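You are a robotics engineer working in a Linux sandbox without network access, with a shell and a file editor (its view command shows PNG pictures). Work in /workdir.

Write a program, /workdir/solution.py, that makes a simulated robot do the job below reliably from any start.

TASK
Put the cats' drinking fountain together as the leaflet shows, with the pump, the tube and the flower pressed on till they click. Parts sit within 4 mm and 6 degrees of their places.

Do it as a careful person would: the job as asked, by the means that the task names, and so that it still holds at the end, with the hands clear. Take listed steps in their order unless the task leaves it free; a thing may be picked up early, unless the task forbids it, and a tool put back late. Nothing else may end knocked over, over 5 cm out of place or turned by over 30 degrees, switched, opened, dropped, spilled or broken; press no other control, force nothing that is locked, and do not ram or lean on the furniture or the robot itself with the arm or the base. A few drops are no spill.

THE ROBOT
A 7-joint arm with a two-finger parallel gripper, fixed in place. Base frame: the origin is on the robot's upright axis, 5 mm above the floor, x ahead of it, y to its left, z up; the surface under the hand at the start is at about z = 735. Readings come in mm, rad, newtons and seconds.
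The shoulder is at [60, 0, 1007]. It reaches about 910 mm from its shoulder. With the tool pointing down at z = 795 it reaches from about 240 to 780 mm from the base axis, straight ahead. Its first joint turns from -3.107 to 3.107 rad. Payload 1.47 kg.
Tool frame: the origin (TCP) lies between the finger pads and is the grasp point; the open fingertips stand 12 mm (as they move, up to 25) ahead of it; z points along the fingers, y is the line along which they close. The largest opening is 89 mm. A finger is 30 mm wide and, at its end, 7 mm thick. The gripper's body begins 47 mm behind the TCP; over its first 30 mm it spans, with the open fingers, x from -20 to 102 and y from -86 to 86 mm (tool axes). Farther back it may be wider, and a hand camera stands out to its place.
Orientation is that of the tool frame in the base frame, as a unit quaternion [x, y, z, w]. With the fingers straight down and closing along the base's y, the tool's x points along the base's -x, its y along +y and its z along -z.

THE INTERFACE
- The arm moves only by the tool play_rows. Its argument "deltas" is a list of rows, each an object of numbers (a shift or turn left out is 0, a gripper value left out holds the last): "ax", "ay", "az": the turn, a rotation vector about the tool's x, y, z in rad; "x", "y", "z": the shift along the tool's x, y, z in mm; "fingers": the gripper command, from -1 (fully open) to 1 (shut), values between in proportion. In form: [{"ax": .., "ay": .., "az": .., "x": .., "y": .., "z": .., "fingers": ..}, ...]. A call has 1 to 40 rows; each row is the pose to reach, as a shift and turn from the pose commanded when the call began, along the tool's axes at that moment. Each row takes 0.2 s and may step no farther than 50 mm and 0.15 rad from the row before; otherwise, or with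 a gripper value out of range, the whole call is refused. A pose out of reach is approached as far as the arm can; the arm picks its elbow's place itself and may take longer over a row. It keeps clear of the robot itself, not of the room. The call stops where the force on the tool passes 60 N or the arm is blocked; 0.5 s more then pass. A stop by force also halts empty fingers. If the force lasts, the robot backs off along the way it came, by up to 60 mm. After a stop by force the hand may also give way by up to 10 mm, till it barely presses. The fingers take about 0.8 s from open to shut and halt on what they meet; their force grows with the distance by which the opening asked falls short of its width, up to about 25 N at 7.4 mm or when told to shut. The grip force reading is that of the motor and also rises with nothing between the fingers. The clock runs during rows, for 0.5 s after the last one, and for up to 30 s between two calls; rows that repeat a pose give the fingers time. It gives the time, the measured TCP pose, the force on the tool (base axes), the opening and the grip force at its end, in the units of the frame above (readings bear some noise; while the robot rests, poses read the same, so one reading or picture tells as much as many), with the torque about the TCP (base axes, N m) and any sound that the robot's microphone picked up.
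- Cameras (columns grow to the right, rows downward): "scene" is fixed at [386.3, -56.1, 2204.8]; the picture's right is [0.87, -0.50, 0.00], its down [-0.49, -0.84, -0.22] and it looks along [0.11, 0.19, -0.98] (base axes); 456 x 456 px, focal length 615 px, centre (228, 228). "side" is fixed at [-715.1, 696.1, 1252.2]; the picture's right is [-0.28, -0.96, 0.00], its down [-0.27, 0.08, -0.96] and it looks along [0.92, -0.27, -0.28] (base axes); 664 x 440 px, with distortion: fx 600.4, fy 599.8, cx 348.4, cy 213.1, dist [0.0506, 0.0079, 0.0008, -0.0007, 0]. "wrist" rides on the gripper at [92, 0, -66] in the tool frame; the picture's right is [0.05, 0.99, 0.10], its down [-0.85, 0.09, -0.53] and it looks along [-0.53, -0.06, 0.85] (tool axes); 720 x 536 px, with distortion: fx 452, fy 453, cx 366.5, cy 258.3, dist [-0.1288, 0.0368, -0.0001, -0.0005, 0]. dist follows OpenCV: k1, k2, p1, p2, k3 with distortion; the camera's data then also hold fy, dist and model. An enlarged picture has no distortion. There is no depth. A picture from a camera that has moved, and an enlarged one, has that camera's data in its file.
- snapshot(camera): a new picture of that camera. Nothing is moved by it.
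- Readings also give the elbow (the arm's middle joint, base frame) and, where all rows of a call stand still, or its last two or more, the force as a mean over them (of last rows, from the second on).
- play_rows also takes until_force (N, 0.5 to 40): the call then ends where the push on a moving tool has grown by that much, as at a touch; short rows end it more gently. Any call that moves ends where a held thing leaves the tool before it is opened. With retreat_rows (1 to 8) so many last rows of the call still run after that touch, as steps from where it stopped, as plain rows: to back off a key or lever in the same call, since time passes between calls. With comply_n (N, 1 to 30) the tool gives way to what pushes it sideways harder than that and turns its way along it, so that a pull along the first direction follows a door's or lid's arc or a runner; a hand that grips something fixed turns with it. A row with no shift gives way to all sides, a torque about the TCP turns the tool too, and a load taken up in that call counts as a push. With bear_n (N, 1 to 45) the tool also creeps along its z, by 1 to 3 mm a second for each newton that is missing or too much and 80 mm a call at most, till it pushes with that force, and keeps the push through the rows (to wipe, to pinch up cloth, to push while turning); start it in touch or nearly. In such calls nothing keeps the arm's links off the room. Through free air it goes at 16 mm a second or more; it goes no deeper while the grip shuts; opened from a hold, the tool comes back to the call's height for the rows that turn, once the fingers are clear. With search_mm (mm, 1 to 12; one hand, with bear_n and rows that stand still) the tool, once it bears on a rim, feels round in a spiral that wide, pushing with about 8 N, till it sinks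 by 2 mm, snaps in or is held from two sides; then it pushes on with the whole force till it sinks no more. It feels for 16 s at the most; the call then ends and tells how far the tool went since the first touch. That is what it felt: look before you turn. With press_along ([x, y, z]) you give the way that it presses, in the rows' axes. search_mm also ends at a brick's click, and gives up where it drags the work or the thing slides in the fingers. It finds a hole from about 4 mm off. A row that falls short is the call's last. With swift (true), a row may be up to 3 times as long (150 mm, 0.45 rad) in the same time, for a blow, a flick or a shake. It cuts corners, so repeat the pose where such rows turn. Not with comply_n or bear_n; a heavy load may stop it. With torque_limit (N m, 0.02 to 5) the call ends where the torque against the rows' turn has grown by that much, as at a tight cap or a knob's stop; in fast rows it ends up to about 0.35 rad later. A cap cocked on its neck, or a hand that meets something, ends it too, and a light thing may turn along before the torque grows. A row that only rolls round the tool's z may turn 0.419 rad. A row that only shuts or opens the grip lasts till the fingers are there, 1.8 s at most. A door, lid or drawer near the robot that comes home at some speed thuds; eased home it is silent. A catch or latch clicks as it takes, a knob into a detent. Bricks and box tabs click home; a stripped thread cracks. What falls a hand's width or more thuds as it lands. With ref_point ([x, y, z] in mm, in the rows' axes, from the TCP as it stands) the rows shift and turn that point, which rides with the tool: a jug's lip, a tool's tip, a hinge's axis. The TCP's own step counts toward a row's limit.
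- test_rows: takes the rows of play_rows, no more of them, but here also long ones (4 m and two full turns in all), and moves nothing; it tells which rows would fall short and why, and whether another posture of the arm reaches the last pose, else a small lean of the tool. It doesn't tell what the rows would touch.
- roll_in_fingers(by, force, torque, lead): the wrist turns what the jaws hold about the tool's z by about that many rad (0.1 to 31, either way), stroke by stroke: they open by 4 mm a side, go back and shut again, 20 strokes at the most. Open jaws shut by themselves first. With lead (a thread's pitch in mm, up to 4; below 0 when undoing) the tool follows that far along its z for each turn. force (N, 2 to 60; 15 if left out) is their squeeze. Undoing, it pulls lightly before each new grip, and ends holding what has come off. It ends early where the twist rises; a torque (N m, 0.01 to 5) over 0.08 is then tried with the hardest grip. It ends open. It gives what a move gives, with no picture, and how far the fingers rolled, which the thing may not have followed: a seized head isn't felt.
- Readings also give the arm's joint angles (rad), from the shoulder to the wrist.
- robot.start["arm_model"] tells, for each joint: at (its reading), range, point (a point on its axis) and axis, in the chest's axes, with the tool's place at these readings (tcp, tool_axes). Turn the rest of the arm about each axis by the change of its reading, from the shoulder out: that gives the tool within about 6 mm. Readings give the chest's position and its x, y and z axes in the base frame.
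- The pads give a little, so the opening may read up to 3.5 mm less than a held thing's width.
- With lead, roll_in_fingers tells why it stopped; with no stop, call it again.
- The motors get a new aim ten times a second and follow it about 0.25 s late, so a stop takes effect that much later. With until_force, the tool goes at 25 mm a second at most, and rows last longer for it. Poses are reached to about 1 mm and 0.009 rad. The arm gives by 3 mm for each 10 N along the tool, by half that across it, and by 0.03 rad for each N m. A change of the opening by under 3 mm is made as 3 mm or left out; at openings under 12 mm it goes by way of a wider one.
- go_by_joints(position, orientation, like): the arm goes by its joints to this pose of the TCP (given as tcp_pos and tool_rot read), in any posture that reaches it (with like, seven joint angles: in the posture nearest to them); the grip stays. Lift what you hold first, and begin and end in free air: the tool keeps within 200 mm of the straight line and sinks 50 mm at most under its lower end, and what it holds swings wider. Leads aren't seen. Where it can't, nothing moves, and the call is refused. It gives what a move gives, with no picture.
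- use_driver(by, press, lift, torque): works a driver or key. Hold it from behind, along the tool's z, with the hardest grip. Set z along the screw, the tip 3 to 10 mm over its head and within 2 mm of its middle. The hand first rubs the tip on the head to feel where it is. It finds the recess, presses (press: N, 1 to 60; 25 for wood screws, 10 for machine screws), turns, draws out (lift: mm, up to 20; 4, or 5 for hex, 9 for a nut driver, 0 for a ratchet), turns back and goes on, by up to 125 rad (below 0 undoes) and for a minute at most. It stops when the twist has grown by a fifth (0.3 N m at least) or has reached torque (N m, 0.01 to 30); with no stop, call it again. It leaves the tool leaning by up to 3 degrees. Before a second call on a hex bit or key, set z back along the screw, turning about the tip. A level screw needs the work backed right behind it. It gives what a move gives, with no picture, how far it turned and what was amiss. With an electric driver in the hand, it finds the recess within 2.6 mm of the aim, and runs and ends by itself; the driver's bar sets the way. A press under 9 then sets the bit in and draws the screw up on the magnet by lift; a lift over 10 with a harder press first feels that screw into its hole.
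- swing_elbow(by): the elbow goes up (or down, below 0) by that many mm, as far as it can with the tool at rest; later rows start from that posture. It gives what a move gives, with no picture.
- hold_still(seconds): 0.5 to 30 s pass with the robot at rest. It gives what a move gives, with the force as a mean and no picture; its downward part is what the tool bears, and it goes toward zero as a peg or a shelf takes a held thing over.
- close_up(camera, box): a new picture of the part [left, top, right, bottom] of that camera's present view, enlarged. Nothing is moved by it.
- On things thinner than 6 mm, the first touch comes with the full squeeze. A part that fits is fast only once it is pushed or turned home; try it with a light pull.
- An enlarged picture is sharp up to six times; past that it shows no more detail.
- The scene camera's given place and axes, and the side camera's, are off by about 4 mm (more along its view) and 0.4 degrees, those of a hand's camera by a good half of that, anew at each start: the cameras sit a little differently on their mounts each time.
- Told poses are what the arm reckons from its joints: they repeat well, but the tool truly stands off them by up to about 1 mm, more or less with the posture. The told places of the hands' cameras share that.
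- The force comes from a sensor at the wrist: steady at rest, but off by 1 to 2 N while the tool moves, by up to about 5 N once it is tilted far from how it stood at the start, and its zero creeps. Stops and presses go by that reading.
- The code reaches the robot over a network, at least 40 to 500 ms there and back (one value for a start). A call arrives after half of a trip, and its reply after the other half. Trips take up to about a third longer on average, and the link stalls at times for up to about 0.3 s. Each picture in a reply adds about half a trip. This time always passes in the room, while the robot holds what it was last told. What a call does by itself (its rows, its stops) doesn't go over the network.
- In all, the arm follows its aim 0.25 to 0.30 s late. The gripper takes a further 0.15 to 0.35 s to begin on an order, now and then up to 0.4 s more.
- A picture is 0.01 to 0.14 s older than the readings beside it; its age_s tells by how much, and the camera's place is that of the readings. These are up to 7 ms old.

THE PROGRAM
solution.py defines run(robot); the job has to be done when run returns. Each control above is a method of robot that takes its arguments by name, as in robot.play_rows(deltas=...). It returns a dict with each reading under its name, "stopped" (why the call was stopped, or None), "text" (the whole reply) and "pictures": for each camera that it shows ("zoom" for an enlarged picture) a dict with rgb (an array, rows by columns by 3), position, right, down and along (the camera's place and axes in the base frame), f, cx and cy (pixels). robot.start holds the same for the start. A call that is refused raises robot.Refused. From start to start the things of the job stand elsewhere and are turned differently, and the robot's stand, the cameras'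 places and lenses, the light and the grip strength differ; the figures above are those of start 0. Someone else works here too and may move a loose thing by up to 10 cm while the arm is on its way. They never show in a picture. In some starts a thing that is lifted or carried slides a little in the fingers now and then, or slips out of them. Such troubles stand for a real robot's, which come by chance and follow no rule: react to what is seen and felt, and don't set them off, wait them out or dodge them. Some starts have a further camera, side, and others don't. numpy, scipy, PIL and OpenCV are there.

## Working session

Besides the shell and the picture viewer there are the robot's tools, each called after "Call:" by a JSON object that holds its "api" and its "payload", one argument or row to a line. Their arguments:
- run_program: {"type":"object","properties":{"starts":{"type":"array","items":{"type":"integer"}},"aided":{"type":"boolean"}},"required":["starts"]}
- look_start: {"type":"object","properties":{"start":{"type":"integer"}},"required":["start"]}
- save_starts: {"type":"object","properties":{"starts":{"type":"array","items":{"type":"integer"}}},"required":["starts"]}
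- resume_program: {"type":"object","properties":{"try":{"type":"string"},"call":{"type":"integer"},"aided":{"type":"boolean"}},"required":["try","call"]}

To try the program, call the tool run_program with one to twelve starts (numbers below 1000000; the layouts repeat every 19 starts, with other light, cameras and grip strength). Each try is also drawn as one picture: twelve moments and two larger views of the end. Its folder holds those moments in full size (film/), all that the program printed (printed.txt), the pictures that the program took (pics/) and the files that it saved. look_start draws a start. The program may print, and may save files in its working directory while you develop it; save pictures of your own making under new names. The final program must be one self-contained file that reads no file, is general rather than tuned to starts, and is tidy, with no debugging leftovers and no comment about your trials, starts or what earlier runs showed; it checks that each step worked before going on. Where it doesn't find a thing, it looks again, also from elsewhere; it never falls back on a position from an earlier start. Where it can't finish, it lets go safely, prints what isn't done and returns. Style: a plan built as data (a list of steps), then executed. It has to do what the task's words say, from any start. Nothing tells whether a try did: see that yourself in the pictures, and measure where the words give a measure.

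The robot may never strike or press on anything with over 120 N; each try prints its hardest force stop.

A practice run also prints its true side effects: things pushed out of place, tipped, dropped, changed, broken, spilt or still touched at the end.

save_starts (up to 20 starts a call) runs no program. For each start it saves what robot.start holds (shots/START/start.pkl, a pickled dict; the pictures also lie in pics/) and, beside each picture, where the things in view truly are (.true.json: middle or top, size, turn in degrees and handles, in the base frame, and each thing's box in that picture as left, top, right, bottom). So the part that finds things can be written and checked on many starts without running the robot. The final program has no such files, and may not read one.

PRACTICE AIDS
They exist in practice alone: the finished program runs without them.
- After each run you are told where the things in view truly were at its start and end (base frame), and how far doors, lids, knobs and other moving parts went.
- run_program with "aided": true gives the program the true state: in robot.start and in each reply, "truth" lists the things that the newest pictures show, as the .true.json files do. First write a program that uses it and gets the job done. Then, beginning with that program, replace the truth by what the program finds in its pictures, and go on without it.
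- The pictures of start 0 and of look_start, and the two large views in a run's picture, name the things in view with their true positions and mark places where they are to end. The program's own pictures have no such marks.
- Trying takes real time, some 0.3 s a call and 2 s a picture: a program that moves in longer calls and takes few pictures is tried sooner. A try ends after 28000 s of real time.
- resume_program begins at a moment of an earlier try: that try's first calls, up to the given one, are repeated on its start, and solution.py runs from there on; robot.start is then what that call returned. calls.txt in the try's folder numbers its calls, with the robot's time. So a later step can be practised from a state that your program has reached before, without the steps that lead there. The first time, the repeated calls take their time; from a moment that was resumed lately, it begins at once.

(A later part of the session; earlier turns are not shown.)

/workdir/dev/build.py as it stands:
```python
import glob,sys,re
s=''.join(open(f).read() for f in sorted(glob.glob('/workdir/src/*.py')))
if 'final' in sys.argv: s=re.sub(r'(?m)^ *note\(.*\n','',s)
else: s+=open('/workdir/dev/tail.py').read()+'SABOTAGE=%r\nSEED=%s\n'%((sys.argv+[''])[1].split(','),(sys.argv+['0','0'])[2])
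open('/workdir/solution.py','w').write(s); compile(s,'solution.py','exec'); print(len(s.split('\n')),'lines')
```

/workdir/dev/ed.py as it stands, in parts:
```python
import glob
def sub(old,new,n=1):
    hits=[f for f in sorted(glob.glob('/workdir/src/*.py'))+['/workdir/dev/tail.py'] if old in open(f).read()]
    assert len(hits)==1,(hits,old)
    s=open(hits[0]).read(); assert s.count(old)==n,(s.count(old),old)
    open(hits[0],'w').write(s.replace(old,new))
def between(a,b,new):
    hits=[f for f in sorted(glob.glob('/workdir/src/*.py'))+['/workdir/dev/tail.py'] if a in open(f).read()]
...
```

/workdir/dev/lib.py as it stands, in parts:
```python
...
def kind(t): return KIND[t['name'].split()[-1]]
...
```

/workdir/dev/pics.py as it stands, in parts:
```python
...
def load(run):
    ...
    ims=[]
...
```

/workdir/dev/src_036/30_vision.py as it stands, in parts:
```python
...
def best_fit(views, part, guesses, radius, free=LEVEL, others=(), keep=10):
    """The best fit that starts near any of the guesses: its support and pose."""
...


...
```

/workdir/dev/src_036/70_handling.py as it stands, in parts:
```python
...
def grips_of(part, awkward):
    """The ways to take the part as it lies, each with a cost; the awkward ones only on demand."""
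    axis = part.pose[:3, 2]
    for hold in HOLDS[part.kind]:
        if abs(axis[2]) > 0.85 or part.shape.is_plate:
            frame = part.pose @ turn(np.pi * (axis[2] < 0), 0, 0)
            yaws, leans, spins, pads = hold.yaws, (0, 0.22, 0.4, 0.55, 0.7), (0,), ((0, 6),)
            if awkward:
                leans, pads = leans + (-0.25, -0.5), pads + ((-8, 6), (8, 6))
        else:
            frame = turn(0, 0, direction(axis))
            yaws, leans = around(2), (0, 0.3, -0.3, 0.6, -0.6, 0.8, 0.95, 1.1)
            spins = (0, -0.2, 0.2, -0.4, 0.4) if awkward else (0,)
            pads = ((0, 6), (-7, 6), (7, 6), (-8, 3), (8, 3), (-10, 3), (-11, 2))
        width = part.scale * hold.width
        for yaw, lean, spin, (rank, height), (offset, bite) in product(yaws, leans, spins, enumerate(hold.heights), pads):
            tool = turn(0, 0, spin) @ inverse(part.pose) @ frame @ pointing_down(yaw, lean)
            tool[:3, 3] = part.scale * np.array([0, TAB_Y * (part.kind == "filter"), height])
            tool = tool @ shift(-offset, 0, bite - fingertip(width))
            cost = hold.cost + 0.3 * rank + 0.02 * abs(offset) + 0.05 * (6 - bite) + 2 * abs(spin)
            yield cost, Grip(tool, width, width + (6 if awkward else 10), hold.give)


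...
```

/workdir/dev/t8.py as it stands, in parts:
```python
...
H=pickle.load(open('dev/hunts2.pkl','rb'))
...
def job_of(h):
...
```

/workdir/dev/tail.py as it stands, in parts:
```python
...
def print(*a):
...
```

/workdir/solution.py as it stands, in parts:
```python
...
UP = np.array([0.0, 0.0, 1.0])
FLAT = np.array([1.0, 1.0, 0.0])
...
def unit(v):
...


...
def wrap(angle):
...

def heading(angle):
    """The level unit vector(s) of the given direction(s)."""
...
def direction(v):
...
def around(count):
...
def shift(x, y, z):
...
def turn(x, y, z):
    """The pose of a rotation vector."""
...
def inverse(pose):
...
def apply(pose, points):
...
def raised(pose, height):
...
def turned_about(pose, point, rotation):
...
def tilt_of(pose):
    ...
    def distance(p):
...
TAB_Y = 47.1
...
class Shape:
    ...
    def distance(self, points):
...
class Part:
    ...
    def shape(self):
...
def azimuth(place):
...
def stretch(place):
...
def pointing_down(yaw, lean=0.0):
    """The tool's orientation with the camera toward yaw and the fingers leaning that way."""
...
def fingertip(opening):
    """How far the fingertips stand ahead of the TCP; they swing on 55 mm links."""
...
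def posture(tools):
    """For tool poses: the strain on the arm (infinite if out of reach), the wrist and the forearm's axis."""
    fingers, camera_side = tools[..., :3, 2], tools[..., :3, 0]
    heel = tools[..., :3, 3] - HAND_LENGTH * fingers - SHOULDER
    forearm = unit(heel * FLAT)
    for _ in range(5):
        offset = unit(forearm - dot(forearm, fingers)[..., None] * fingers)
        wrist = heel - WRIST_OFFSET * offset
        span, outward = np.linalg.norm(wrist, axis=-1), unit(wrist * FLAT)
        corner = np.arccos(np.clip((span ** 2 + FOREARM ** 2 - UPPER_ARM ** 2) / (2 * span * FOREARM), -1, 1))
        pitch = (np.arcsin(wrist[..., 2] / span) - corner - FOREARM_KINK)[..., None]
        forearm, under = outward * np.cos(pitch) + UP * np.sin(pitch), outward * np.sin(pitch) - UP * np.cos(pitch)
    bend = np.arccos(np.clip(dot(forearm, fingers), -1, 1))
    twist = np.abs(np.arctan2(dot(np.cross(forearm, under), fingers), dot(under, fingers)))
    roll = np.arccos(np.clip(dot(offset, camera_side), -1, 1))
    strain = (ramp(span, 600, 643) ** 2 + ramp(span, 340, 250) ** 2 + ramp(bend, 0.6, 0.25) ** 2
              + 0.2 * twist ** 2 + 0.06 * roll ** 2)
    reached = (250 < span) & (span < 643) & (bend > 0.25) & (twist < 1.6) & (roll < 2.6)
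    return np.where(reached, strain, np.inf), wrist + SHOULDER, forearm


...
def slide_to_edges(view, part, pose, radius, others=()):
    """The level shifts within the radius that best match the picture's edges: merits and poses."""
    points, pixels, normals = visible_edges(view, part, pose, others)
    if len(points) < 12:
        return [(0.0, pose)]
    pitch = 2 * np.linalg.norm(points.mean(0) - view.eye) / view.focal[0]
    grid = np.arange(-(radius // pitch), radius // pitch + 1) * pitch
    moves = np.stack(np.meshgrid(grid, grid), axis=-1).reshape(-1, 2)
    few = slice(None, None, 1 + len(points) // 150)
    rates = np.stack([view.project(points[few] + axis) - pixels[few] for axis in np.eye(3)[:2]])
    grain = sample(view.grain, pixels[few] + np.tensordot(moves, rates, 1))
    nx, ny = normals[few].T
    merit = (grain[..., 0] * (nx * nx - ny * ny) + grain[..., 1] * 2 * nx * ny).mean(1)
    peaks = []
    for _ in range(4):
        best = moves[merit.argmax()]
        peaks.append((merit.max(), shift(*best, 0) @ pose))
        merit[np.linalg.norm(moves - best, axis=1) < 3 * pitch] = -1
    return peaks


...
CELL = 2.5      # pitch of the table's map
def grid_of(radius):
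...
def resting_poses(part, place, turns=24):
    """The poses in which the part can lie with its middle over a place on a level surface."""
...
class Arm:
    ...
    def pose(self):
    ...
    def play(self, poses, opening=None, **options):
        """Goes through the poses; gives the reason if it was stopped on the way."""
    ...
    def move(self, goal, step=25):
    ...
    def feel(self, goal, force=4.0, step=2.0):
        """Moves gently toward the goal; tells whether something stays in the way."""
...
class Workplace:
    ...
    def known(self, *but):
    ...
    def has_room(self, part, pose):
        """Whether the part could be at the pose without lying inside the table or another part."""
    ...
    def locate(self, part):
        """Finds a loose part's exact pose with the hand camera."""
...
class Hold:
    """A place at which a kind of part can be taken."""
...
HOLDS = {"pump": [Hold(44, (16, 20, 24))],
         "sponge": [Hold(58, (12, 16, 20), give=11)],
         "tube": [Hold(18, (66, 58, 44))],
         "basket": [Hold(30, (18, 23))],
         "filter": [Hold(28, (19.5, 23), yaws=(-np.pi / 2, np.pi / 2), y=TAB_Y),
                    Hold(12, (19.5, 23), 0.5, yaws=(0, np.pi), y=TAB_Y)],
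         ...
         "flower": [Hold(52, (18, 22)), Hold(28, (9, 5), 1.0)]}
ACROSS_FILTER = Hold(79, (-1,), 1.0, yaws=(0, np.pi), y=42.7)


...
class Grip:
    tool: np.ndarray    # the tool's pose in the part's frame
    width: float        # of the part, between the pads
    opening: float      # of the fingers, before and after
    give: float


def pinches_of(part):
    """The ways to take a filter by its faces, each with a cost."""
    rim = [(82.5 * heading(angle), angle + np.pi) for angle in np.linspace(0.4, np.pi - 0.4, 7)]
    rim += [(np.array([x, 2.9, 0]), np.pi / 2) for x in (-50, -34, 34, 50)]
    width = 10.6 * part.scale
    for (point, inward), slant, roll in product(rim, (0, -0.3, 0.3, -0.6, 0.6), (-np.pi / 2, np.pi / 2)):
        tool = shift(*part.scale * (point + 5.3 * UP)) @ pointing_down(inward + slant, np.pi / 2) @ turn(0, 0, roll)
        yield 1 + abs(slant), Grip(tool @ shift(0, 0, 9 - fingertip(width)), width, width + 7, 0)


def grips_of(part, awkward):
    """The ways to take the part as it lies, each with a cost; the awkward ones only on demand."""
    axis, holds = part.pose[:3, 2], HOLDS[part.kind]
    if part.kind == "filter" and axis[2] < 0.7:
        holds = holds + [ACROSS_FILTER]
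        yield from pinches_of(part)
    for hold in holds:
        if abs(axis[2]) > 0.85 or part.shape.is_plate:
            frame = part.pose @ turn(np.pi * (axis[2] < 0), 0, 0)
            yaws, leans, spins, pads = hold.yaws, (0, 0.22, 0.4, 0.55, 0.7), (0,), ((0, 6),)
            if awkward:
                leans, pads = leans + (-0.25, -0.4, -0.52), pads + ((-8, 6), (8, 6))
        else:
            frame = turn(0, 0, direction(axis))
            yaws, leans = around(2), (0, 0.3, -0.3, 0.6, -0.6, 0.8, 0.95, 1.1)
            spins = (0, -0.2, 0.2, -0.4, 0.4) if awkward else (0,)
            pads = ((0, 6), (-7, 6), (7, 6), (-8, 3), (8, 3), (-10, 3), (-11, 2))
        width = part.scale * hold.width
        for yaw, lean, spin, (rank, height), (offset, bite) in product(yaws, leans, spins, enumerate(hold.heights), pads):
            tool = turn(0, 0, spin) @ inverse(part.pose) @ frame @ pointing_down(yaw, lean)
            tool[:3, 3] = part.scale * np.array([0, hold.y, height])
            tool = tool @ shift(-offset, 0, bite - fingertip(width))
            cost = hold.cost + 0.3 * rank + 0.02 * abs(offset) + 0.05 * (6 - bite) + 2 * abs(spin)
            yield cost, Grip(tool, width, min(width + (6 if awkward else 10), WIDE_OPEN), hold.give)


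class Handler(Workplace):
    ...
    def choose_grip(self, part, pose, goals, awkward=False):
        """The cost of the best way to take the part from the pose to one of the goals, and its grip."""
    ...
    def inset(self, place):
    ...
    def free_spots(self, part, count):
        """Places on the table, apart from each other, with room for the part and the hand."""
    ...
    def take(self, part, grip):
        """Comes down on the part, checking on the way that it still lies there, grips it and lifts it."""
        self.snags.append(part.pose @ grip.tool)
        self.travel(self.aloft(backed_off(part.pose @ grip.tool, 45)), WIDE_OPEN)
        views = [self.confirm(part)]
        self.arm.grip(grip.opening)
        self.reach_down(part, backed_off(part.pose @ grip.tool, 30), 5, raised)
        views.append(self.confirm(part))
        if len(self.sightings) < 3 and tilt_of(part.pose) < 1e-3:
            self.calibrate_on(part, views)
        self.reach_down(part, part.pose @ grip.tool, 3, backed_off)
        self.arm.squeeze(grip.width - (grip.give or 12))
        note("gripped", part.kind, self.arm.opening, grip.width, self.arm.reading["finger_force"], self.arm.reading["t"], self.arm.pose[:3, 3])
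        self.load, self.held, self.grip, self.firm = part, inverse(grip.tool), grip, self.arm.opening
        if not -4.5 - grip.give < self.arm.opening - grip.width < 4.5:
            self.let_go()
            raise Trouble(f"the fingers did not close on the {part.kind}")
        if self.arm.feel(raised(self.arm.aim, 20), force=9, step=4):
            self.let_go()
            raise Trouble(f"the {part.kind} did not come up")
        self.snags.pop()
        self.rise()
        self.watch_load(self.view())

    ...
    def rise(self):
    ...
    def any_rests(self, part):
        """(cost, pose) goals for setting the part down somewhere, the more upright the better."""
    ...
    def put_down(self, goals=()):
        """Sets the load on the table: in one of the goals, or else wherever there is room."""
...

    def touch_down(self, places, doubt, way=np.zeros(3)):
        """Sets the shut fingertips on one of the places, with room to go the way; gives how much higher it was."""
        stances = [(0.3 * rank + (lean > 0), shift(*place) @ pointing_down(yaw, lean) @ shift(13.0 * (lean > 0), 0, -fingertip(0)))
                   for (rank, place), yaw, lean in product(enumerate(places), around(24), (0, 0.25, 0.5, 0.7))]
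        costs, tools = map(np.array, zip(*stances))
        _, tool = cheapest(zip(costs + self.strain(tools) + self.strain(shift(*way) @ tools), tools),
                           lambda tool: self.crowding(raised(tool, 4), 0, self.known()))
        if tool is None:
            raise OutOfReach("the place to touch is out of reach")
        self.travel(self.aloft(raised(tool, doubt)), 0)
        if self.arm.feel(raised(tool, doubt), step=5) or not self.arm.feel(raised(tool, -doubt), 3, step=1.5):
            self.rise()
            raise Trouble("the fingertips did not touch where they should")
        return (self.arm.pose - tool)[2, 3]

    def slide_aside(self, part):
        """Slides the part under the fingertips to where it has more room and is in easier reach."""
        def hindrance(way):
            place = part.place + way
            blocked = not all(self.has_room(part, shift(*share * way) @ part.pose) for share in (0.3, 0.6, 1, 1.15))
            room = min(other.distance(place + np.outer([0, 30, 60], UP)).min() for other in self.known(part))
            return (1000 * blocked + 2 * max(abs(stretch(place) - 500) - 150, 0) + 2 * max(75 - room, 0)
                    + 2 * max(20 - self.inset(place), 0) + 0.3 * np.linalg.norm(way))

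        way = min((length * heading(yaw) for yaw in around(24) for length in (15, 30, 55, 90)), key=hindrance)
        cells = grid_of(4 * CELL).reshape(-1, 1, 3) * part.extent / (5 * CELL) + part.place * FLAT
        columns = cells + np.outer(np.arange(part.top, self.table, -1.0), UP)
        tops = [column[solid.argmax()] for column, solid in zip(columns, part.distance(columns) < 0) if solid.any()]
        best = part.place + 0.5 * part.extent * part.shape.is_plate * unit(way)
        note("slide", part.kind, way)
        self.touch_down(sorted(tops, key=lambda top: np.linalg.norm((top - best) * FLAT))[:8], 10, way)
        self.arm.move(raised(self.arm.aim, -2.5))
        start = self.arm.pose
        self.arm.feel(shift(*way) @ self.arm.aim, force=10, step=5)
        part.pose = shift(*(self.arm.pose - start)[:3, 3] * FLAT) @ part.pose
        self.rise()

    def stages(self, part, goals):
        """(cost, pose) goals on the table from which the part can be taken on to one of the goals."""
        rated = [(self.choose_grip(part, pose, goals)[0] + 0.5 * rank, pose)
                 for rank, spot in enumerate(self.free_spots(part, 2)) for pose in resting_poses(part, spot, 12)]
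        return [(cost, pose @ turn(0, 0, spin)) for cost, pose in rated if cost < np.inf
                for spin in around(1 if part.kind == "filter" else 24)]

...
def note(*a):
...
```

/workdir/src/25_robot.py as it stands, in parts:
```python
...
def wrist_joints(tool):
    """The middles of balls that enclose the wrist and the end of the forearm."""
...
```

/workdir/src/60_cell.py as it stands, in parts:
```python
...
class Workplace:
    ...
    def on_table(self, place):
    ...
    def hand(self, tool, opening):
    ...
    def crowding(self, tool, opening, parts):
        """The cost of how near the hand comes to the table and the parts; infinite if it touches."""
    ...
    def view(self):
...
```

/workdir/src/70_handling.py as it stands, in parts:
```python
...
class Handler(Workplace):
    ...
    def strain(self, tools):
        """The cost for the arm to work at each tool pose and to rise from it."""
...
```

View /workdir/pics/a.png

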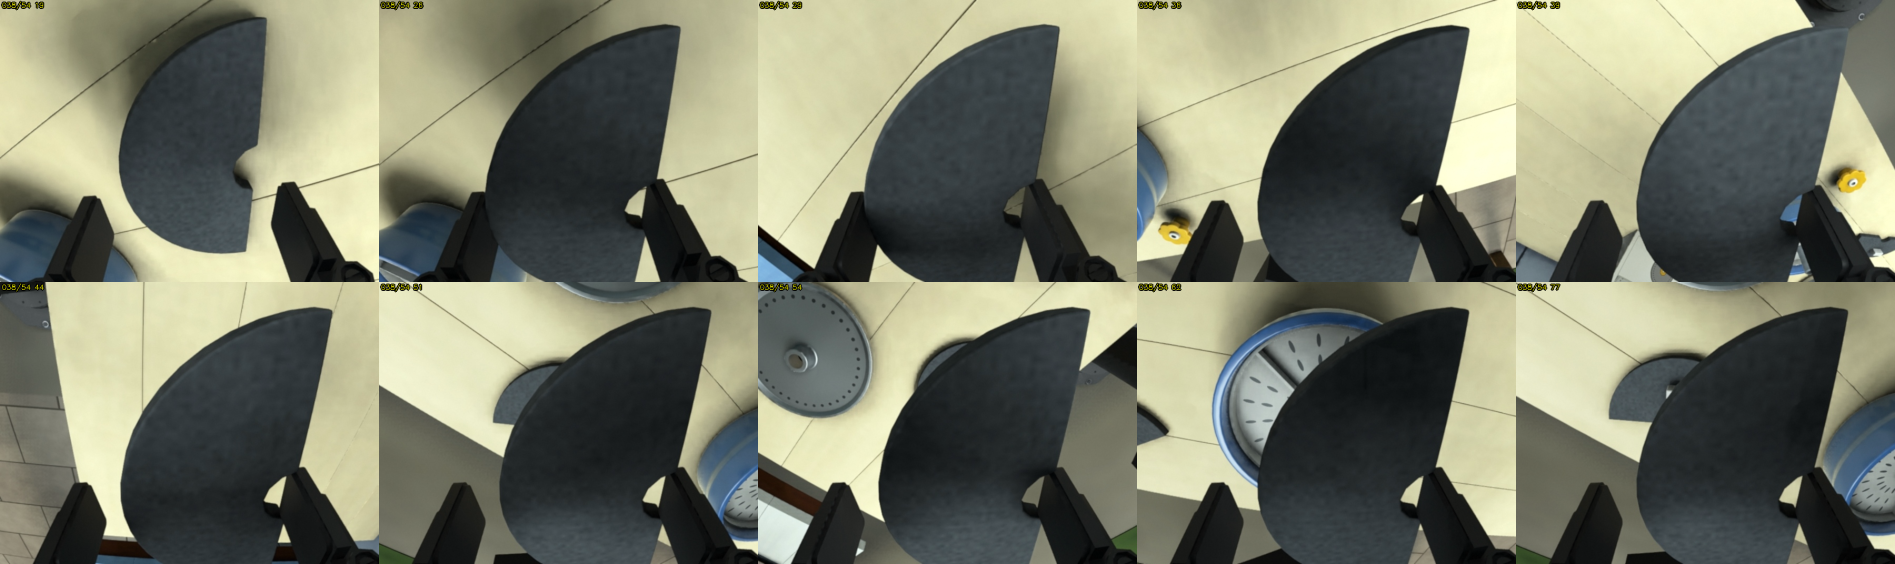

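```bash
cd /workdir/dev && python3 - <<'E'
from ed import *
sub('ACROSS_FILTER = Hold(79, (-1,), 1.0, yaws=(0, np.pi), y=42.7)\n','')
sub('''    axis, holds = part.pose[:3, 2], HOLDS[part.kind]
    if part.kind == "filter" and axis[2] < 0.7:
        holds = holds + [ACROSS_FILTER]
        yield from pinches_of(part)
    for hold in holds:
''','''    axis = part.pose[:3, 2]
    if part.kind == "filter" and axis[2] < 0.7:
        yield from pinches_of(part)
    for hold in HOLDS[part.kind]:
''')
between('    def stages(self',None,'''    def swivel(self, part):
        """Turns a filter that lies on its tab, so that the hand can get at its raised edge from the side."""
        uphill = wrap(direction(part.pose[:, 1]) - azimuth(part.place))
        pivot = apply(part.pose, [0, 0.65 * TAB_Y * part.scale, 0]) + 3 * UP
        self.drag(part, [pivot], self.way_out(part), np.copysign(1.6, uphill) - uphill + 0.3 * np.sin(len(self.snags)))

    def rearrange(self, part, goals):
        """Lays or slides the part elsewhere, so that from there it can be taken to a goal."""
        stages = [(self.choose_grip(part, pose, goals)[0] + 0.5 * rank, pose)
                  for rank, spot in enumerate(self.free_spots(part, 2)) for pose in resting_poses(part, spot, 12)]
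        stages = [(cost, pose @ turn(0, 0, spin)) for cost, pose in stages if cost < np.inf
                  for spin in around(1 if part.kind == "filter" else 24)]
        for places, awkward in ((stages, False), (stages, True), (self.any_rests(part), True)):
            _, grip = self.choose_grip(part, part.pose, places, awkward)
            note("rearrange", part.kind, len(places), awkward, grip is not None and grip.width)
            if grip:
                self.take(part, grip)
                self.put_down(stages)
                return
        if part.kind == "filter" and tilt_of(part.pose) > 2:
            self.swivel(part)
        else:
            self.slide_aside(part)


'''.replace(' + 0.3 * np.sin(len(self.snags))',''))
between('    def slide_aside(self','    def swivel','''    def way_out(self, part):
        """A short way over the table to where the part has more room and is in easier reach."""
        def hindrance(way):
            place = part.place + way
            blocked = not all(self.has_room(part, shift(*share * way) @ part.pose) for share in (0.3, 0.6, 1, 1.15))
            room = min(other.distance(place + np.outer([0, 30, 60], UP)).min() for other in self.known(part))
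            return (1000 * blocked + 2 * max(abs(stretch(place) - 500) - 150, 0) + 2 * max(75 - room, 0)
                    + 2 * max(20 - self.inset(place), 0) + 0.3 * np.linalg.norm(way))

        return min((length * heading(yaw) for yaw in around(24) for length in (15, 30, 55, 90)), key=hindrance)

    def drag(self, part, places, way, twist=0.0):
        """Presses the fingertips on one of the places on the part, and slides and turns it under them."""
        note("drag", part.kind, way, twist)
        self.touch_down(places, 10, way)
        self.arm.move(raised(self.arm.aim, -2.5))
        start = self.arm.pose
        self.arm.feel(shift(*way) @ turned_about(self.arm.aim, places[0], twist * UP), force=10, step=5)
        part.pose = self.arm.pose @ inverse(start) @ part.pose
        self.rise()

    def slide_aside(self, part):
        way = self.way_out(part)
        cells = grid_of(4 * CELL).reshape(-1, 1, 3) * part.extent / (5 * CELL) + part.place * FLAT
        columns = cells + np.outer(np.arange(part.top, self.table, -1.0), UP)
        tops = [column[solid.argmax()] for column, solid in zip(columns, part.distance(columns) < 0) if solid.any()]
        best = part.place + 0.5 * part.extent * part.shape.is_plate * unit(way)
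        self.drag(part, sorted(tops, key=lambda top: np.linalg.norm((top - best) * FLAT))[:8], way)

''')
E
cd .. && python3 dev/resume.py 036/54 271 7 && echo "ATTEMPTS = 2" >> solution.py
```

```text
1793 lines
```

Call:
{"api": "resume_program", "payload": {
  "try": "036_start54",
  "call": 270,
  "aided": true
}}

```text
start 54: the program ran to its end; ended at 688 s after 109 calls; force stops 0; side effects: none; picture: runs/039_start54/film.png
truly, at the start (base frame, mm): fountain bowl middle [413.0, 504.0, 772.0], turned -57.0 degrees; sponge sleeve middle [358.0, 288.0, 746.0], turned 38.0 degrees; filter basket middle [631.0, 325.0, 748.0], turned 58.0 degrees; charcoal filter middle [90.0, 627.0, 747.0], turned -15.0 degrees; charcoal filter middle [531.0, 174.0, 747.0], turned -92.0 degrees; drinking dish middle [159.0, 809.0, 750.0], turned 42.0 degrees; fountain pump middle [294.0, 606.0, 755.0], turned -38.0 degrees; riser tube middle [325.0, 645.0, 775.0], turned 25.0 degrees; flower spout middle [260.0, 386.0, 747.0], turned -35.0 degrees
truly, at the end (base frame, mm): fountain bowl middle [343.0, 499.0, 772.0], turned -57.0 degrees; filter basket middle [344.0, 499.0, 792.0], turned 96.0 degrees; charcoal filter middle [90.0, 627.0, 747.0], turned -15.0 degrees; charcoal filter middle [553.0, 421.0, 746.0], turned -138.0 degrees; drinking dish middle [159.0, 809.0, 750.0], turned 42.0 degrees; riser tube middle [343.0, 499.0, 812.0], turned 16.0 degrees; flower spout middle [260.0, 386.0, 747.0], turned -35.0 degrees
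trouble: the filter does not lie so that it can be put in
trouble: the filter does not lie so that it can be put in
not done: lay the first filter in the basket; lay the second filter in
END seated 5 heard peak 9 N cpu 41
```

```bash
cd /workdir && grep -v " pic \| 24 " runs/039_start54/notes.txt | cut -c1-120 | head -30
```

```text
    locate filter 0.31 [371.  489.  742.9] 2.77
    hunt filter 0.85 [549.2 389.1 746.6] 158.37 at [434.2 454.2 734.5]
    rearrange filter 3264 True False
    drag filter [10.6 10.6  0. ] 0.42
    locate filter 0.96 [578.5 361.3 742.9] 2.77
    rearrange filter 3264 True False
    drag filter [10.6 10.6  0. ] 0.1
    locate filter 0.96 [584.6 371.2 742.9] 2.77
    rearrange filter 3264 True False
    drag filter [-7.5 13.   0. ] 0.08
    locate filter 0.95 [588.7 372.5 742.9] 2.77
    rearrange filter 3264 True False
    drag filter [-7.5 13.   0. ] 0.01
trouble: the filter does not lie so that it can be put in
    fountain bowl 0.75 [-0.24 -0.26  0.  ]
    locate filter 0.96 [590.1 375.  742.9] 2.77
    rearrange filter 3264 True False
    drag filter [-7.5 13.   0. ] -0.01
    locate filter 0.96 [585.8 383.6 742.9] 2.77
    rearrange filter 3264 True False
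    drag filter [-10.6  10.6   0. ] -0.0
    locate filter 0.96 [585.6 383.3 742.9] 2.77
    rearrange filter 3264 True False
    drag filter [-10.6  10.6   0. ] -0.01
    locate filter 0.97 [581.6 385.7 742.9] 2.77
    rearrange filter 3264 True False
    drag filter [-7.5 13.   0. ] -0.0
trouble: the filter does not lie so that it can be put in
    fountain bowl 0.78 [ 0.16 -0.05  0.  ]
not done: lay the first filter in the basket; lay the second filter in the basket; lower the dish over the tube; set the
```

```bash
cd /workdir/dev && python3 - <<'E'
from ed import *
between('    def swivel(self','    def rearrange','''    def swivel(self, part):
        """Turns a filter that lies on its tab, so that the hand can get at its raised edge."""
        def effort(twist):
            pose = shift(*way) @ turned_about(part.pose, pivot, twist * UP)
            return self.choose_grip(part, pose, rests)[0] + 0.1 * abs(twist)

        way, rests = self.way_out(part), self.any_rests(part)
        pivot = apply(part.pose, [0, 0.65 * TAB_Y * part.scale, 0]) + 3 * UP
        self.drag(part, [pivot], way, np.clip(min(wrap(around(24)), key=effort), -1.7, 1.7))

''')
sub('for _ in range(4):\n            self.locate(part)','for _ in range(5):\n            self.locate(part)')
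E
cd .. && python3 dev/resume.py 036/54 271 7 && echo "ATTEMPTS = 2; del PLAN[1:-1]" >> solution.py
```

```text
1797 lines
```

Call:
{"api": "resume_program", "payload": {
  "try": "036_start54",
  "call": 270,
  "aided": true
}}

```text
start 54: the program ran to its end; ended at 955 s after 173 calls; force stops 0; side effects: none; picture: runs/040_start54/film.png
truly, at the start (base frame, mm): fountain bowl middle [413.0, 504.0, 772.0], turned -57.0 degrees; sponge sleeve middle [358.0, 288.0, 746.0], turned 38.0 degrees; filter basket middle [631.0, 325.0, 748.0], turned 58.0 degrees; charcoal filter middle [90.0, 627.0, 747.0], turned -15.0 degrees; charcoal filter middle [531.0, 174.0, 747.0], turned -92.0 degrees; drinking dish middle [159.0, 809.0, 750.0], turned 42.0 degrees; fountain pump middle [294.0, 606.0, 755.0], turned -38.0 degrees; riser tube middle [325.0, 645.0, 775.0], turned 25.0 degrees; flower spout middle [260.0, 386.0, 747.0], turned -35.0 degrees
truly, at the end (base frame, mm): fountain bowl middle [343.0, 499.0, 772.0], turned -57.0 degrees; filter basket middle [344.0, 499.0, 792.0], turned 96.0 degrees; charcoal filter middle [90.0, 627.0, 747.0], turned -15.0 degrees; charcoal filter middle [577.0, 431.0, 746.0], turned 149.0 degrees; drinking dish middle [159.0, 809.0, 750.0], turned 42.0 degrees; riser tube middle [343.0, 499.0, 812.0], turned 16.0 degrees; flower spout middle [260.0, 386.0, 747.0], turned -35.0 degrees
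trouble: the filter does not lie so that it can be put in
trouble: the filter does not lie so that it can be put in
not done: lay the first filter in the basket; take the hand away
END seated 5 heard peak 5 N cpu 105
```

```bash
cd /workdir && grep -v " 24 " runs/040_start54/notes.txt | cut -c1-120 | sed 's/ t[0-9.]* pic wrist//' | tr -s ' ' | tr '\n' '|' | cut -c1-2500
```

```text
 #4| locate filter 0.25 [371.3 488.2 742.9] 2.77| #6| #8| #11| hunt filter 0.86 [549.2 389. 746.7] 158.48 at [434.2 454.2 734.5]| rearrange filter 3264 True False| drag filter [10.6 10.6 0. ] -1.7| #24| locate filter 0.94 [560. 364.5 742.9] 2.77| rearrange filter 3264 True False| drag filter [-7.5 13. 0. ] -1.7| #34| locate filter 0.96 [548.2 384.4 742.9] 2.77| rearrange filter 3264 True False| drag filter [-10.6 -10.6 0. ] -1.7| #44| locate filter 0.4 [548. 381.8 742.9] 2.77| #46| #48| #50| hunt filter 0.93 [570.5 424. 745.6] 158.93 at [561.5 389.8 734.5]| rearrange filter 3264 True False| drag filter [-10.6 -10.6 0. ] -1.7| #61| locate filter 0.44 [553. 387.1 742.9] 2.77| #63| #65| #68| hunt filter 0.9 [572.5 425.7 746.1] 158.27 at [565.1 392.8 734.5]| rearrange filter 3264 True False| drag filter [-10.6 -10.6 0. ] -1.7|trouble: the filter does not lie so that it can be put in| #81| fountain bowl 0.78 [ 0.13 -0.28 0. ]| #84| locate filter 0.49 [552.4 391.6 742.9] 2.77| #87| #89| #92| hunt filter 0.88 [574.1 428.3 746.2] 158.76 at [565.3 394.6 734.5]| rearrange filter 3264 True False| drag filter [-21.2 -21.2 0. ] -1.7| #101| locate filter 0.28 [536.2 335.1 742.9] 2.77| #103| #105| #107| hunt filter 0.89 [574.6 428.4 746.5] 158.31 at [556. 384.8 734.5]| rearrange filter 3264 True False| drag filter [-21.2 -21.2 0. ] -1.7| #118| locate filter 0.54 [553.8 397.7 742.9] 2.77| #120| #122| #125|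 hunt filter 0.87 [574.6 428.4 746.2] 158.52 at [555.9 384.9 734.5]| rearrange filter 3264 True False| drag filter [-21.2 -21.2 0. ] -1.7| #135| locate filter 0.31 [536.2 335.5 742.9] 2.77| #138| #140| #142| hunt filter 0.89 [575.1 428.7 746.1] 158.54 at [556.5 385.8 734.5]| rearrange filter 3264 True False| drag filter [-21.2 -21.2 0. ] -1.7| #153| locate filter 0.54 [556.5 398.3 742.9] 2.77| #155| #158| #160| hunt filter 0.9 [576.1 429.7 746.6] 158.19 at [556.4 386.6 734.5]| rearrange filter 3264 True False| drag filter [-21.2 -21.2 0. ] -1.7|trouble: the filter does not lie so that it can be put in| #171| fountain bowl 0.78 [-0.39 0.04 0. ]|not done: lay the first filter in the basket; take the hand away|END seated 5 heard peak 5 N cpu 105|
```

```bash
cd /workdir && cat > dev/t9.py <<'E'
from t8 import *
h=H[32]; j=job_of(h); part=[p for p in j.parts if p.kind==h['kind'] and p.pose is None][0]
for s in (0.92,0.96,1.05):
  part.scale=s; row=''
  for pose in resting_poses(part,np.array([549,389,j.table]),12)[12:]:
    part.pose=pose; rests=j.any_rests(part)
    costs,grips=zip(*pinches_of(part)); c=costs+j.strain(part.pose@np.array([g.tool for g in grips]))
    z=[j.hand(pose@g.tool,g.opening)[:,2].min()-j.table for k,g in zip(c,grips) if k<np.inf]
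    zz=[wrist_joints(pose@g.tool)[:,2].min()-60-j.table for k,g in zip(c,grips) if k<np.inf]
    row+=' %d:%.0f/%.0f/%.0f'%(np.degrees(wrap(direction(pose[:,1])-azimuth(part.place))),max(z,default=-99),max(zz,default=-99),j.choose_grip(part,pose,rests)[0])
  print(s,row)
E
python3 dev/t9.py; python3 dev/pics.py 620 040/54:24 036/54:5 ; ls runs/040_start54/film runs/040_start54/pics | head -30
```

```text
0.92  -128:-2/38/inf -98:1/40/inf -68:-6/33/inf -38:-99/-99/inf -8:-99/-99/inf 21:-99/-99/inf 51:-99/-99/inf 81:-2/38/inf 111:1/40/inf 141:-2/37/inf 171:-99/-99/inf -158:-99/-99/inf
0.96  -128:-1/39/inf -98:2/42/11 -68:-4/34/inf -38:-99/-99/inf -8:-99/-99/inf 21:-99/-99/inf 51:-99/-99/inf 81:-1/39/inf 111:2/42/inf 141:-1/39/inf 171:-99/-99/inf -158:-99/-99/inf
1.05  -128:2/42/11 -98:5/45/11 -68:-2/37/inf -38:-99/-99/inf -8:-99/-99/inf 21:-99/-99/inf 51:-99/-99/inf 81:2/42/inf 111:5/45/inf 141:2/42/inf 171:-99/-99/inf -158:-99/-99/inf
runs/040_start54/film:
00_466s.png
01_502s.png
02_530s.png
03_588s.png
04_621s.png
05_662s.png
06_699s.png
07_740s.png
08_779s.png
09_873s.png
10_925s.png
11_955s.png

runs/040_start54/pics:
315_wrist.json
315_wrist.png
317_wrist.json
317_wrist.png
319_wrist.json
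319_wrist.png
322_wrist.json
322_wrist.png
336_wrist.json
336_wrist.png
347_wrist.json
347_wrist.png
358_wrist.json
358_wrist.png
360_wrist.json
```

```bash
cd /workdir/dev && python3 - <<'E'
from ed import *
sub('''    opening: float      # of the fingers, before and after
    give: float
''','''    opening: float      # of the fingers, before and after
    give: float = 0.0
    skew: float = 0.0   # of the pads to the part's faces, about the tool's x, till the part comes up

    @property
    def held(self):
        """The pose that the part takes in the tool frame."""
        return turned_about(inverse(self.tool), (fingertip(self.width) - 5) * UP, [self.skew, 0, 0])
''')
between('    for (point, inward), slant, roll in','def grips_of','''    for (point, inward), slant, roll, skew in product(rim, (0, -0.3, 0.3, -0.6, 0.6), (-1, 1), (0, -0.15, 0.15)):
        tool = (shift(*part.scale * (point + 5.3 * UP)) @ pointing_down(inward + slant, np.pi / 2)
                @ turn(0, 0, roll * np.pi / 2) @ shift(0, 0, 5) @ turn(skew, 0, 0) @ shift(0, 0, 5 - fingertip(width)))
        yield 1 + abs(slant) + abs(skew), Grip(tool, width, width + 10, skew=skew)


''')
sub('part, inverse(grip.tool), grip, self.arm.opening','part, grip.held, grip, self.arm.opening')
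sub('TAB_Y * part.scale, 0]) + 3 * UP','TAB_Y * part.scale, 0]) + 6 * UP')
E
cd .. && python3 dev/t9.py; python3 dev/resume.py 036/54 271 7 && echo "ATTEMPTS = 2; del PLAN[1:-1]" >> solution.py; cat > dev/n.sh <<'E'
grep -v " 24 " runs/$1/notes.txt | cut -c1-120 | sed 's/ t[0-9.]* pic wrist//' | tr -s ' ' | tr '\n' '|' | cut -c1-${2:-1500}
E
```

```text
0.92  -128:11/66/12 -98:11/66/12 -68:8/63/12 -38:-7/39/inf -8:-99/-99/inf 21:-99/-99/inf 51:3/54/inf 81:9/64/inf 111:11/66/inf 141:8/63/inf 171:-3/49/inf -158:-6/54/inf
0.96  -128:13/68/12 -98:13/68/12 -68:10/65/12 -38:-6/40/inf -8:-99/-99/inf 21:-99/-99/inf 51:5/56/inf 81:10/65/inf 111:13/68/inf 141:10/65/inf 171:-2/50/inf -158:-4/56/inf
1.05  -128:15/71/12 -98:15/71/11 -68:12/68/12 -38:-4/42/inf -8:-99/-99/inf 21:-99/-99/inf 51:7/59/inf 81:12/68/inf 111:15/71/inf 141:12/68/inf 171:1/53/inf -158:-1/59/inf
1804 lines
```

Call:
{"api": "resume_program", "payload": {
  "try": "036_start54",
  "call": 270,
  "aided": true
}}

```text
start 54: the program ran to its end; ended at 932 s after 157 calls; force stops 0; side effects: none; picture: runs/041_start54/film.png
truly, at the start (base frame, mm): fountain bowl middle [413.0, 504.0, 772.0], turned -57.0 degrees; sponge sleeve middle [358.0, 288.0, 746.0], turned 38.0 degrees; filter basket middle [631.0, 325.0, 748.0], turned 58.0 degrees; charcoal filter middle [90.0, 627.0, 747.0], turned -15.0 degrees; charcoal filter middle [531.0, 174.0, 747.0], turned -92.0 degrees; drinking dish middle [159.0, 809.0, 750.0], turned 42.0 degrees; fountain pump middle [294.0, 606.0, 755.0], turned -38.0 degrees; riser tube middle [325.0, 645.0, 775.0], turned 25.0 degrees; flower spout middle [260.0, 386.0, 747.0], turned -35.0 degrees
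truly, at the end (base frame, mm): fountain bowl middle [343.0, 499.0, 772.0], turned -57.0 degrees; filter basket middle [344.0, 499.0, 792.0], turned 96.0 degrees; charcoal filter middle [90.0, 627.0, 747.0], turned -15.0 degrees; charcoal filter middle [583.0, 421.0, 746.0], turned 130.0 degrees; drinking dish middle [159.0, 809.0, 750.0], turned 42.0 degrees; riser tube middle [343.0, 499.0, 812.0], turned 16.0 degrees; flower spout middle [260.0, 386.0, 747.0], turned -35.0 degrees
trouble: the filter does not lie so that it can be put in
trouble: the filter does not lie so that it can be put in
not done: lay the first filter in the basket; take the hand away
END seated 5 heard peak 8 N cpu 107
```

```bash
cd /workdir && sh dev/n.sh 041_start54
```

```text
 #4| locate filter 0.27 [370.8 489. 742.9] 2.77| #7| #9| #11| hunt filter 0.87 [549.2 389.2 746.5] 158.47 at [434.2 454.2 734.5]| rearrange filter 3264 True False| drag filter [10.6 10.6 0. ] -1.7| #22| locate filter 0.94 [555.4 363.3 742.9] 2.77| rearrange filter 3264 True False| drag filter [-7.5 13. 0. ] -1.7| #33| locate filter 0.94 [542.7 384.4 742.9] 2.77| rearrange filter 3264 True False| drag filter [-10.6 -10.6 0. ] -1.7| #42| locate filter 0.46 [544.3 386.6 742.9] 2.77| #44| #46| #49| hunt filter 0.89 [573.9 417.3 746. ] 158.57 at [559.3 383.4 734.5]| rearrange filter 3264 True False| drag filter [-10.6 -10.6 0. ] -1.7| #59| locate filter 0.47 [545.9 390.9 742.9] 2.77| #62| #65| #67| hunt filter 0.87 [576.4 418.9 745.8] 158.73 at [561.8 385.6 734.5]| rearrange filter 3264 True False| drag filter [-10.6 -10.6 0. ] -1.31|trouble: the filter does not lie so that it can be put in| #78| fountain bowl 0.78 [ 0.11 -0.33 0. ]| #81| locate filter 0.71 [547.3 391.5 742.9] 2.77| rearrange filter 3264 True False|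 drag filter [-21.2 -21.2 0. ] -1.31| #91| locate filter 0.3 [547.2 390.7 742.9] 2.77| #93| #95| #98| hunt filter 0.93 [579.5 419.6 746.4] 158.26 at [559.6 378.1 734.5]| rearrange filter 3264 True False| drag filter [-21.2 -21.2 0. ] -1.7| #107| locate filter 0.27 [549.7 399.1 742.9] 2.77| #109| #111| #113| hunt filter 0.94 [580.2 420.5 746.5] 158.03 at [554.4 376.3 734.5]| rearrange filter 3264 True False| drag filter [-21.2 -21.2 0. ] -1.7| #122| locate filter 0.26 [5
```

```bash
cd /workdir/dev && python3 - <<'E'
from ed import *
between('    def touch_down(self','        costs, tools = map','''    def touch_down(self, places, doubt, way=(0, 0, 0), yaws=tuple(around(24))):
        """Sets the shut fingertips on one of the places, with room to go the way; gives how much higher it was."""
        stances = [(0.3 * rank + (lean > 0),
                    shift(*place) @ pointing_down(yaw, lean) @ shift(13.0 * (lean > 0), 0, -fingertip(0)))
                   for (rank, place), yaw, lean in product(enumerate(places), yaws, (0, 0.25, 0.5, 0.7))]
''')
between('    def drag(self','    def slide_aside','''    def drag(self, part, way, twist=0.0):
        """Slides and turns the part under the fingertips that rest on it."""
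        note("drag", part.kind, way, twist)
        self.arm.move(raised(self.arm.aim, -2.5))
        start, tip = self.arm.pose, apply(self.arm.aim, fingertip(0) * UP)
        self.arm.feel(shift(*way) @ turned_about(self.arm.aim, tip, twist * UP), force=10, step=5)
        part.pose = self.arm.pose @ inverse(start) @ part.pose
        self.rise()

''')
sub('''        self.drag(part, sorted(tops, key=lambda top: np.linalg.norm((top - best) * FLAT))[:8], way)
''','''        self.touch_down(sorted(tops, key=lambda top: np.linalg.norm((top - best) * FLAT))[:8], 10, way)
        self.drag(part, way)
''')
sub('''        self.drag(part, [pivot], way, np.clip(min(wrap(around(24)), key=effort), -1.7, 1.7))
''','''        twist = np.clip(min(wrap(around(24)), key=effort), -1.3, 1.3)
        self.touch_down([pivot], 12, way, direction(part.pose[:, 0]) + around(2))
        self.drag(part, way, twist)
''')
E
cd .. && python3 dev/resume.py 036/54 271 7 && echo "ATTEMPTS = 2; del PLAN[1:-1]" >> solution.py
```

```text
1807 lines
```

Call:
{"api": "resume_program", "payload": {
  "try": "036_start54",
  "call": 270,
  "aided": true
}}

```text
start 54: the program ran to its end; ended at 906 s after 148 calls; force stops 0; side effects: none; picture: runs/042_start54/film.png
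truly, at the start (base frame, mm): fountain bowl middle [413.0, 504.0, 772.0], turned -57.0 degrees; sponge sleeve middle [358.0, 288.0, 746.0], turned 38.0 degrees; filter basket middle [631.0, 325.0, 748.0], turned 58.0 degrees; charcoal filter middle [90.0, 627.0, 747.0], turned -15.0 degrees; charcoal filter middle [531.0, 174.0, 747.0], turned -92.0 degrees; drinking dish middle [159.0, 809.0, 750.0], turned 42.0 degrees; fountain pump middle [294.0, 606.0, 755.0], turned -38.0 degrees; riser tube middle [325.0, 645.0, 775.0], turned 25.0 degrees; flower spout middle [260.0, 386.0, 747.0], turned -35.0 degrees
truly, at the end (base frame, mm): fountain bowl middle [343.0, 499.0, 772.0], turned -57.0 degrees; filter basket middle [344.0, 499.0, 792.0], turned 96.0 degrees; charcoal filter middle [90.0, 627.0, 747.0], turned -15.0 degrees; charcoal filter middle [576.0, 428.0, 746.0], turned 139.0 degrees; drinking dish middle [159.0, 809.0, 750.0], turned 42.0 degrees; riser tube middle [343.0, 499.0, 812.0], turned 16.0 degrees; flower spout middle [260.0, 386.0, 747.0], turned -35.0 degrees
trouble: the filter does not lie so that it can be put in
trouble: the filter does not lie so that it can be put in
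not done: lay the first filter in the basket; take the hand away
END seated 5 heard peak 9 N cpu 100
```

```bash
cd /workdir && sh dev/n.sh 042_start54
```

```text
 #4| locate filter 0.31 [371. 489. 742.9] 2.77| #7| #9| #11| hunt filter 0.84 [549.4 389. 746.8] 158.42 at [434.2 454.2 734.5]| rearrange filter 3264 True False| drag filter [10.6 10.6 0. ] -1.3| #22| locate filter 0.95 [558.7 362.5 742.9] 2.77| rearrange filter 3264 True False| drag filter [-7.5 13. 0. ] -1.3| #32| locate filter 0.96 [540.2 382.8 742.9] 2.77| rearrange filter 3264 True False| drag filter [-10.6 -10.6 0. ] -1.3| #43| locate filter 0.7 [541.4 384.1 742.9] 2.77| rearrange filter 3264 True False| drag filter [-10.6 -10.6 0. ] -1.3| #53| locate filter 0.52 [544.3 384.2 742.9] 2.77| #55| #57| #60| hunt filter 0.89 [567.6 420.1 746.2] 158.47 at [561.5 387.3 734.5]| rearrange filter 3264 True False| drag filter [-10.6 -10.6 0. ] -1.3|trouble: the filter does not lie so that it can be put in| #71| fountain bowl 0.76 [-0.2 -0.41 0. ]| #73| locate filter 0.72 [543.2 388.6 742.9] 2.77| rearrange filter 3264 True False| drag filter [-10.6 -10.6 0. ] -1.3| #83| locate filter 0.48 [545.3 391.5 742.9] 2.77| #85| #87| #89| hunt filter 0.88 [570.5 423.9 746.2] 158.26 at [562.5 392.2 734.5]| rearrange filter 3264 True False| drag filter [-10.6 -10.6 0. ] -1.3| #98| locate filter 0.47 [546. 392.6 742.9] 2.77| #100| #102| #104| hunt filter 0.88 [572.5 424.9 745.8] 158.36 at [564.2 396.2 734.5]| rearrange filter 3264 True False| drag filter [-10.6 -10.6 0. ] -1.3| #113| locate filter 0.61 [546.3 393.8 742.9] 2.77| #116| #118| #120| hunt filter 0.89 [573.6 426.6 746.7] 158.16 at [
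```

```bash
cd /workdir && cat > dev/t12.py <<'E'
from t8 import *
L=load('042_start54')
for n in (11,22,32,43,60):
    l=L[n]; t=[t for t in l['truth'] if kind(t)=='filter' and t['tilt']>90][0]
    h=dict(logs=[l],place=np.array(t['centre'])); j=job_of(h); part=[p for p in j.parts if p.kind=='filter' and p.pose is None][0]
    part.pose=best_fit([view(l)],part,resting_poses(part,j.on_table(h['place']),90),6)[1]
    pivot = apply(part.pose, [0, 0.65 * TAB_Y * part.scale, 0]) + 6 * UP
    row=''
    for yaw in direction(part.pose[:, 0]) + around(2):
        T=shift(*pivot)@pointing_down(yaw)@shift(0,0,-fingertip(0)); row+=' roll %.2f strain %.2f crowd %.2f;'%(wrap(yaw-azimuth(pivot)),j.strain(T),j.crowding(raised(T,4),0,j.known()))
    print(n,t['yaw'],'uphill %.0f'%np.degrees(wrap(direction(part.pose[:,1])-azimuth(part.place))),row,np.round(l['reading']['joint angles'],1))
E
python3 dev/t12.py; sed -n 303,325p runs/042_start54/calls.txt | tr '\n' '|'
```

```text
11 -165.0 uphill 67  roll 2.77 strain inf crowd 0.31; roll -0.38 strain 0.01 crowd 0.31; [ 0.2  0.5  0.9  1.5 -0.4  1.3 -1.7]
22 -178.0 uphill 53  roll 2.51 strain 0.38 crowd 0.31; roll -0.63 strain 0.02 crowd 0.31; [ 0.5  0.8  0.3  1.1 -0.2  1.3  0.1]
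32 145.0 uphill 16  roll 1.85 strain 0.21 crowd 0.31; roll -1.29 strain 0.10 crowd 0.31; [ 0.5  0.8  0.2  1.1 -0.2  1.3  0.1]
43 144.0 uphill 15  roll 1.83 strain 0.20 crowd 0.31; roll -1.31 strain 0.10 crowd 0.31; [ 0.5  0.7  0.2  1.2 -0.1  1.2  0.1]
60 143.0 uphill 14  roll 1.82 strain 0.20 crowd 0.31; roll -1.33 strain 0.11 crowd 0.31; [ 0.5  0.5  0.4  1.3 -0.2  1.3 -1.8]
303 557.7 s play_rows|304 558.5 s play_rows|305 563.2 s play_rows|306 566.4 s play_rows|307 567.6 s play_rows|308 568.4 s play_rows|309 571.0 s play_rows|310 573.2 s play_rows|311 578.0 s play_rows|312 578.7 s play_rows|313 578.8 s snapshot|314 588.0 s play_rows|315 588.8 s play_rows|316 593.4 s play_rows|317 596.6 s play_rows|318 597.9 s play_rows|319 598.6 s play_rows|320 601.5 s play_rows|321 603.7 s play_rows|322 608.6 s play_rows|323 608.6 s snapshot|324 614.0 s play_rows|325 614.0 s snapshot|
```

```bash
cd /workdir/dev && python3 - <<'E'
from ed import *
old=open('/workdir/dev/src_036/70_handling.py').read()
old=old[old.index('    def slide_aside'):old.index('    def rearrange')]
between('    def way_out(self','    def rearrange',old+'''    def swivel(self, part):
        """Pushes a filter that lies on its tab round by a corner, so that the hand can get at its raised edge."""
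        def effort(twist):
            return self.choose_grip(part, turned_about(part.pose, pivot, twist * UP), rests)[0] + abs(twist)

        pivot, uphill, rests = self.on_table(part.place), direction(part.pose[:, 1]), self.any_rests(part)
        twist = np.clip(min(wrap(around(24)), key=effort), -1, 1)
        corner = apply(turn(0, 0, uphill), [-16 - 42 * part.scale, -np.copysign(50, twist), 0])
        note("swivel", twist)
        self.touch_down([pivot + corner], 8, yaws=uphill + np.pi / 2 + around(2))
        angles = np.linspace(0, twist + np.copysign(0.25, twist), 25)
        self.arm.play([turned_about(raised(self.arm.aim, 3), pivot, angle * UP) for angle in angles], until_force=8)
        part.pose = turned_about(part.pose, pivot, twist * UP)
        self.rise()

''')
E
cd .. && python3 dev/resume.py 036/54 271 7 && echo "ATTEMPTS = 2; del PLAN[1:-1]" >> solution.py
```

```text
1803 lines
```

Call:
{"api": "resume_program", "payload": {
  "try": "036_start54",
  "call": 270,
  "aided": true
}}

```text
start 54: the program ran to its end; ended at 704 s after 102 calls; force stops 0; side effects: none; picture: runs/043_start54/film.png
truly, at the start (base frame, mm): fountain bowl middle [413.0, 504.0, 772.0], turned -57.0 degrees; sponge sleeve middle [358.0, 288.0, 746.0], turned 38.0 degrees; filter basket middle [631.0, 325.0, 748.0], turned 58.0 degrees; charcoal filter middle [90.0, 627.0, 747.0], turned -15.0 degrees; charcoal filter middle [531.0, 174.0, 747.0], turned -92.0 degrees; drinking dish middle [159.0, 809.0, 750.0], turned 42.0 degrees; fountain pump middle [294.0, 606.0, 755.0], turned -38.0 degrees; riser tube middle [325.0, 645.0, 775.0], turned 25.0 degrees; flower spout middle [260.0, 386.0, 747.0], turned -35.0 degrees
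truly, at the end (base frame, mm): fountain bowl middle [343.0, 499.0, 772.0], turned -57.0 degrees; filter basket middle [344.0, 499.0, 792.0], turned 96.0 degrees; charcoal filter middle [90.0, 627.0, 747.0], turned -15.0 degrees; charcoal filter middle [304.0, 496.0, 795.0], turned 96.0 degrees; drinking dish middle [159.0, 809.0, 750.0], turned 42.0 degrees; riser tube middle [343.0, 499.0, 812.0], turned 16.0 degrees; flower spout middle [260.0, 386.0, 747.0], turned -35.0 degrees
trouble: the filter does not sit in the fingers as it did
END seated 6 heard peak 3 N cpu 36
```

```bash
cd /workdir && sh dev/n.sh 043_start54
```

```text
 #4| locate filter 0.25 [371.3 488.2 742.9] 2.77| #7| #10| #12| hunt filter 0.88 [549.2 389. 746.6] 158.5 at [434.2 454.2 734.5]| rearrange filter 3264 True False| swivel -1.0| #22| locate filter 0.94 [524.4 362.5 742.9] 2.77| rearrange filter 3264 True False| swivel -1.0| #31| locate filter 0.96 [518.5 401.1 742.9] 2.77| rearrange filter 3264 True False| swivel -0.26| #41| locate filter 0.94 [525.4 411.6 742.9] 2.77| rearrange filter 3264 True 10.2| #44| confirm filter 0.94 [0.28 0.13 0. ]| #48| confirm filter 0.79 [-0.65 -0.03 0. ]| gripped filter 12.0 10.2 23.6 607.9 [581.3 343.7 772.5]| #55| in hand 0.37 0.04 [ 0.7 -1.4 -2.6] [ 0.02 0.07 -0.05]|trouble: the filter does not sit in the fingers as it did| #59| fountain bowl 0.73 [-0.2 -0.14 0. ]| #63| in hand 0.37 0.12 [17.5 -1.4 -7.4] [ 0.03 0.29 -0.04]| untwist [-2.5 0.3 2.1 2.2 -0.3 1.1 0.2]| #72| locate filter 0.96 [562. 253. 734.5] 0.0| grip filter 1.0 [ 0. 45.3 40.9] lean 0.0 0.0| #75| confirm filter 0.96 [-0.19 0.22 0. ]| #79| confirm filter 0.88 [-0.23 -0.36 0. ]| gripped filter 26.9 26.93 24.0 664.5 [561.7 207.6 775.5]| #86| in hand 0.84 0.84 [-0.06 -0.37 -0.05] [-0. 0. -0.]|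 #89| in hand 0.85 0.4 [-0.66 0.04 -0.23] [0.01 0. 0. ]| guide basket 0.81 [0.33 0.06 0. ] [ 0. 0. -0.]| #91| in hand 0.87 0.81 [0.02 0.3 0.11] [-0. -0. -0.]| lowered filter [0. 0. 0.] [ 0.33 0.57 -0.55] [-0.2 0.3 1.3] 0| #99| #101| inspect filter 1.0 [ 1.2 0.3 -0.4] 0.04| post 0.76 [-0.56 -0.02 0. ]|done: lay the first filter in the basket|done
```

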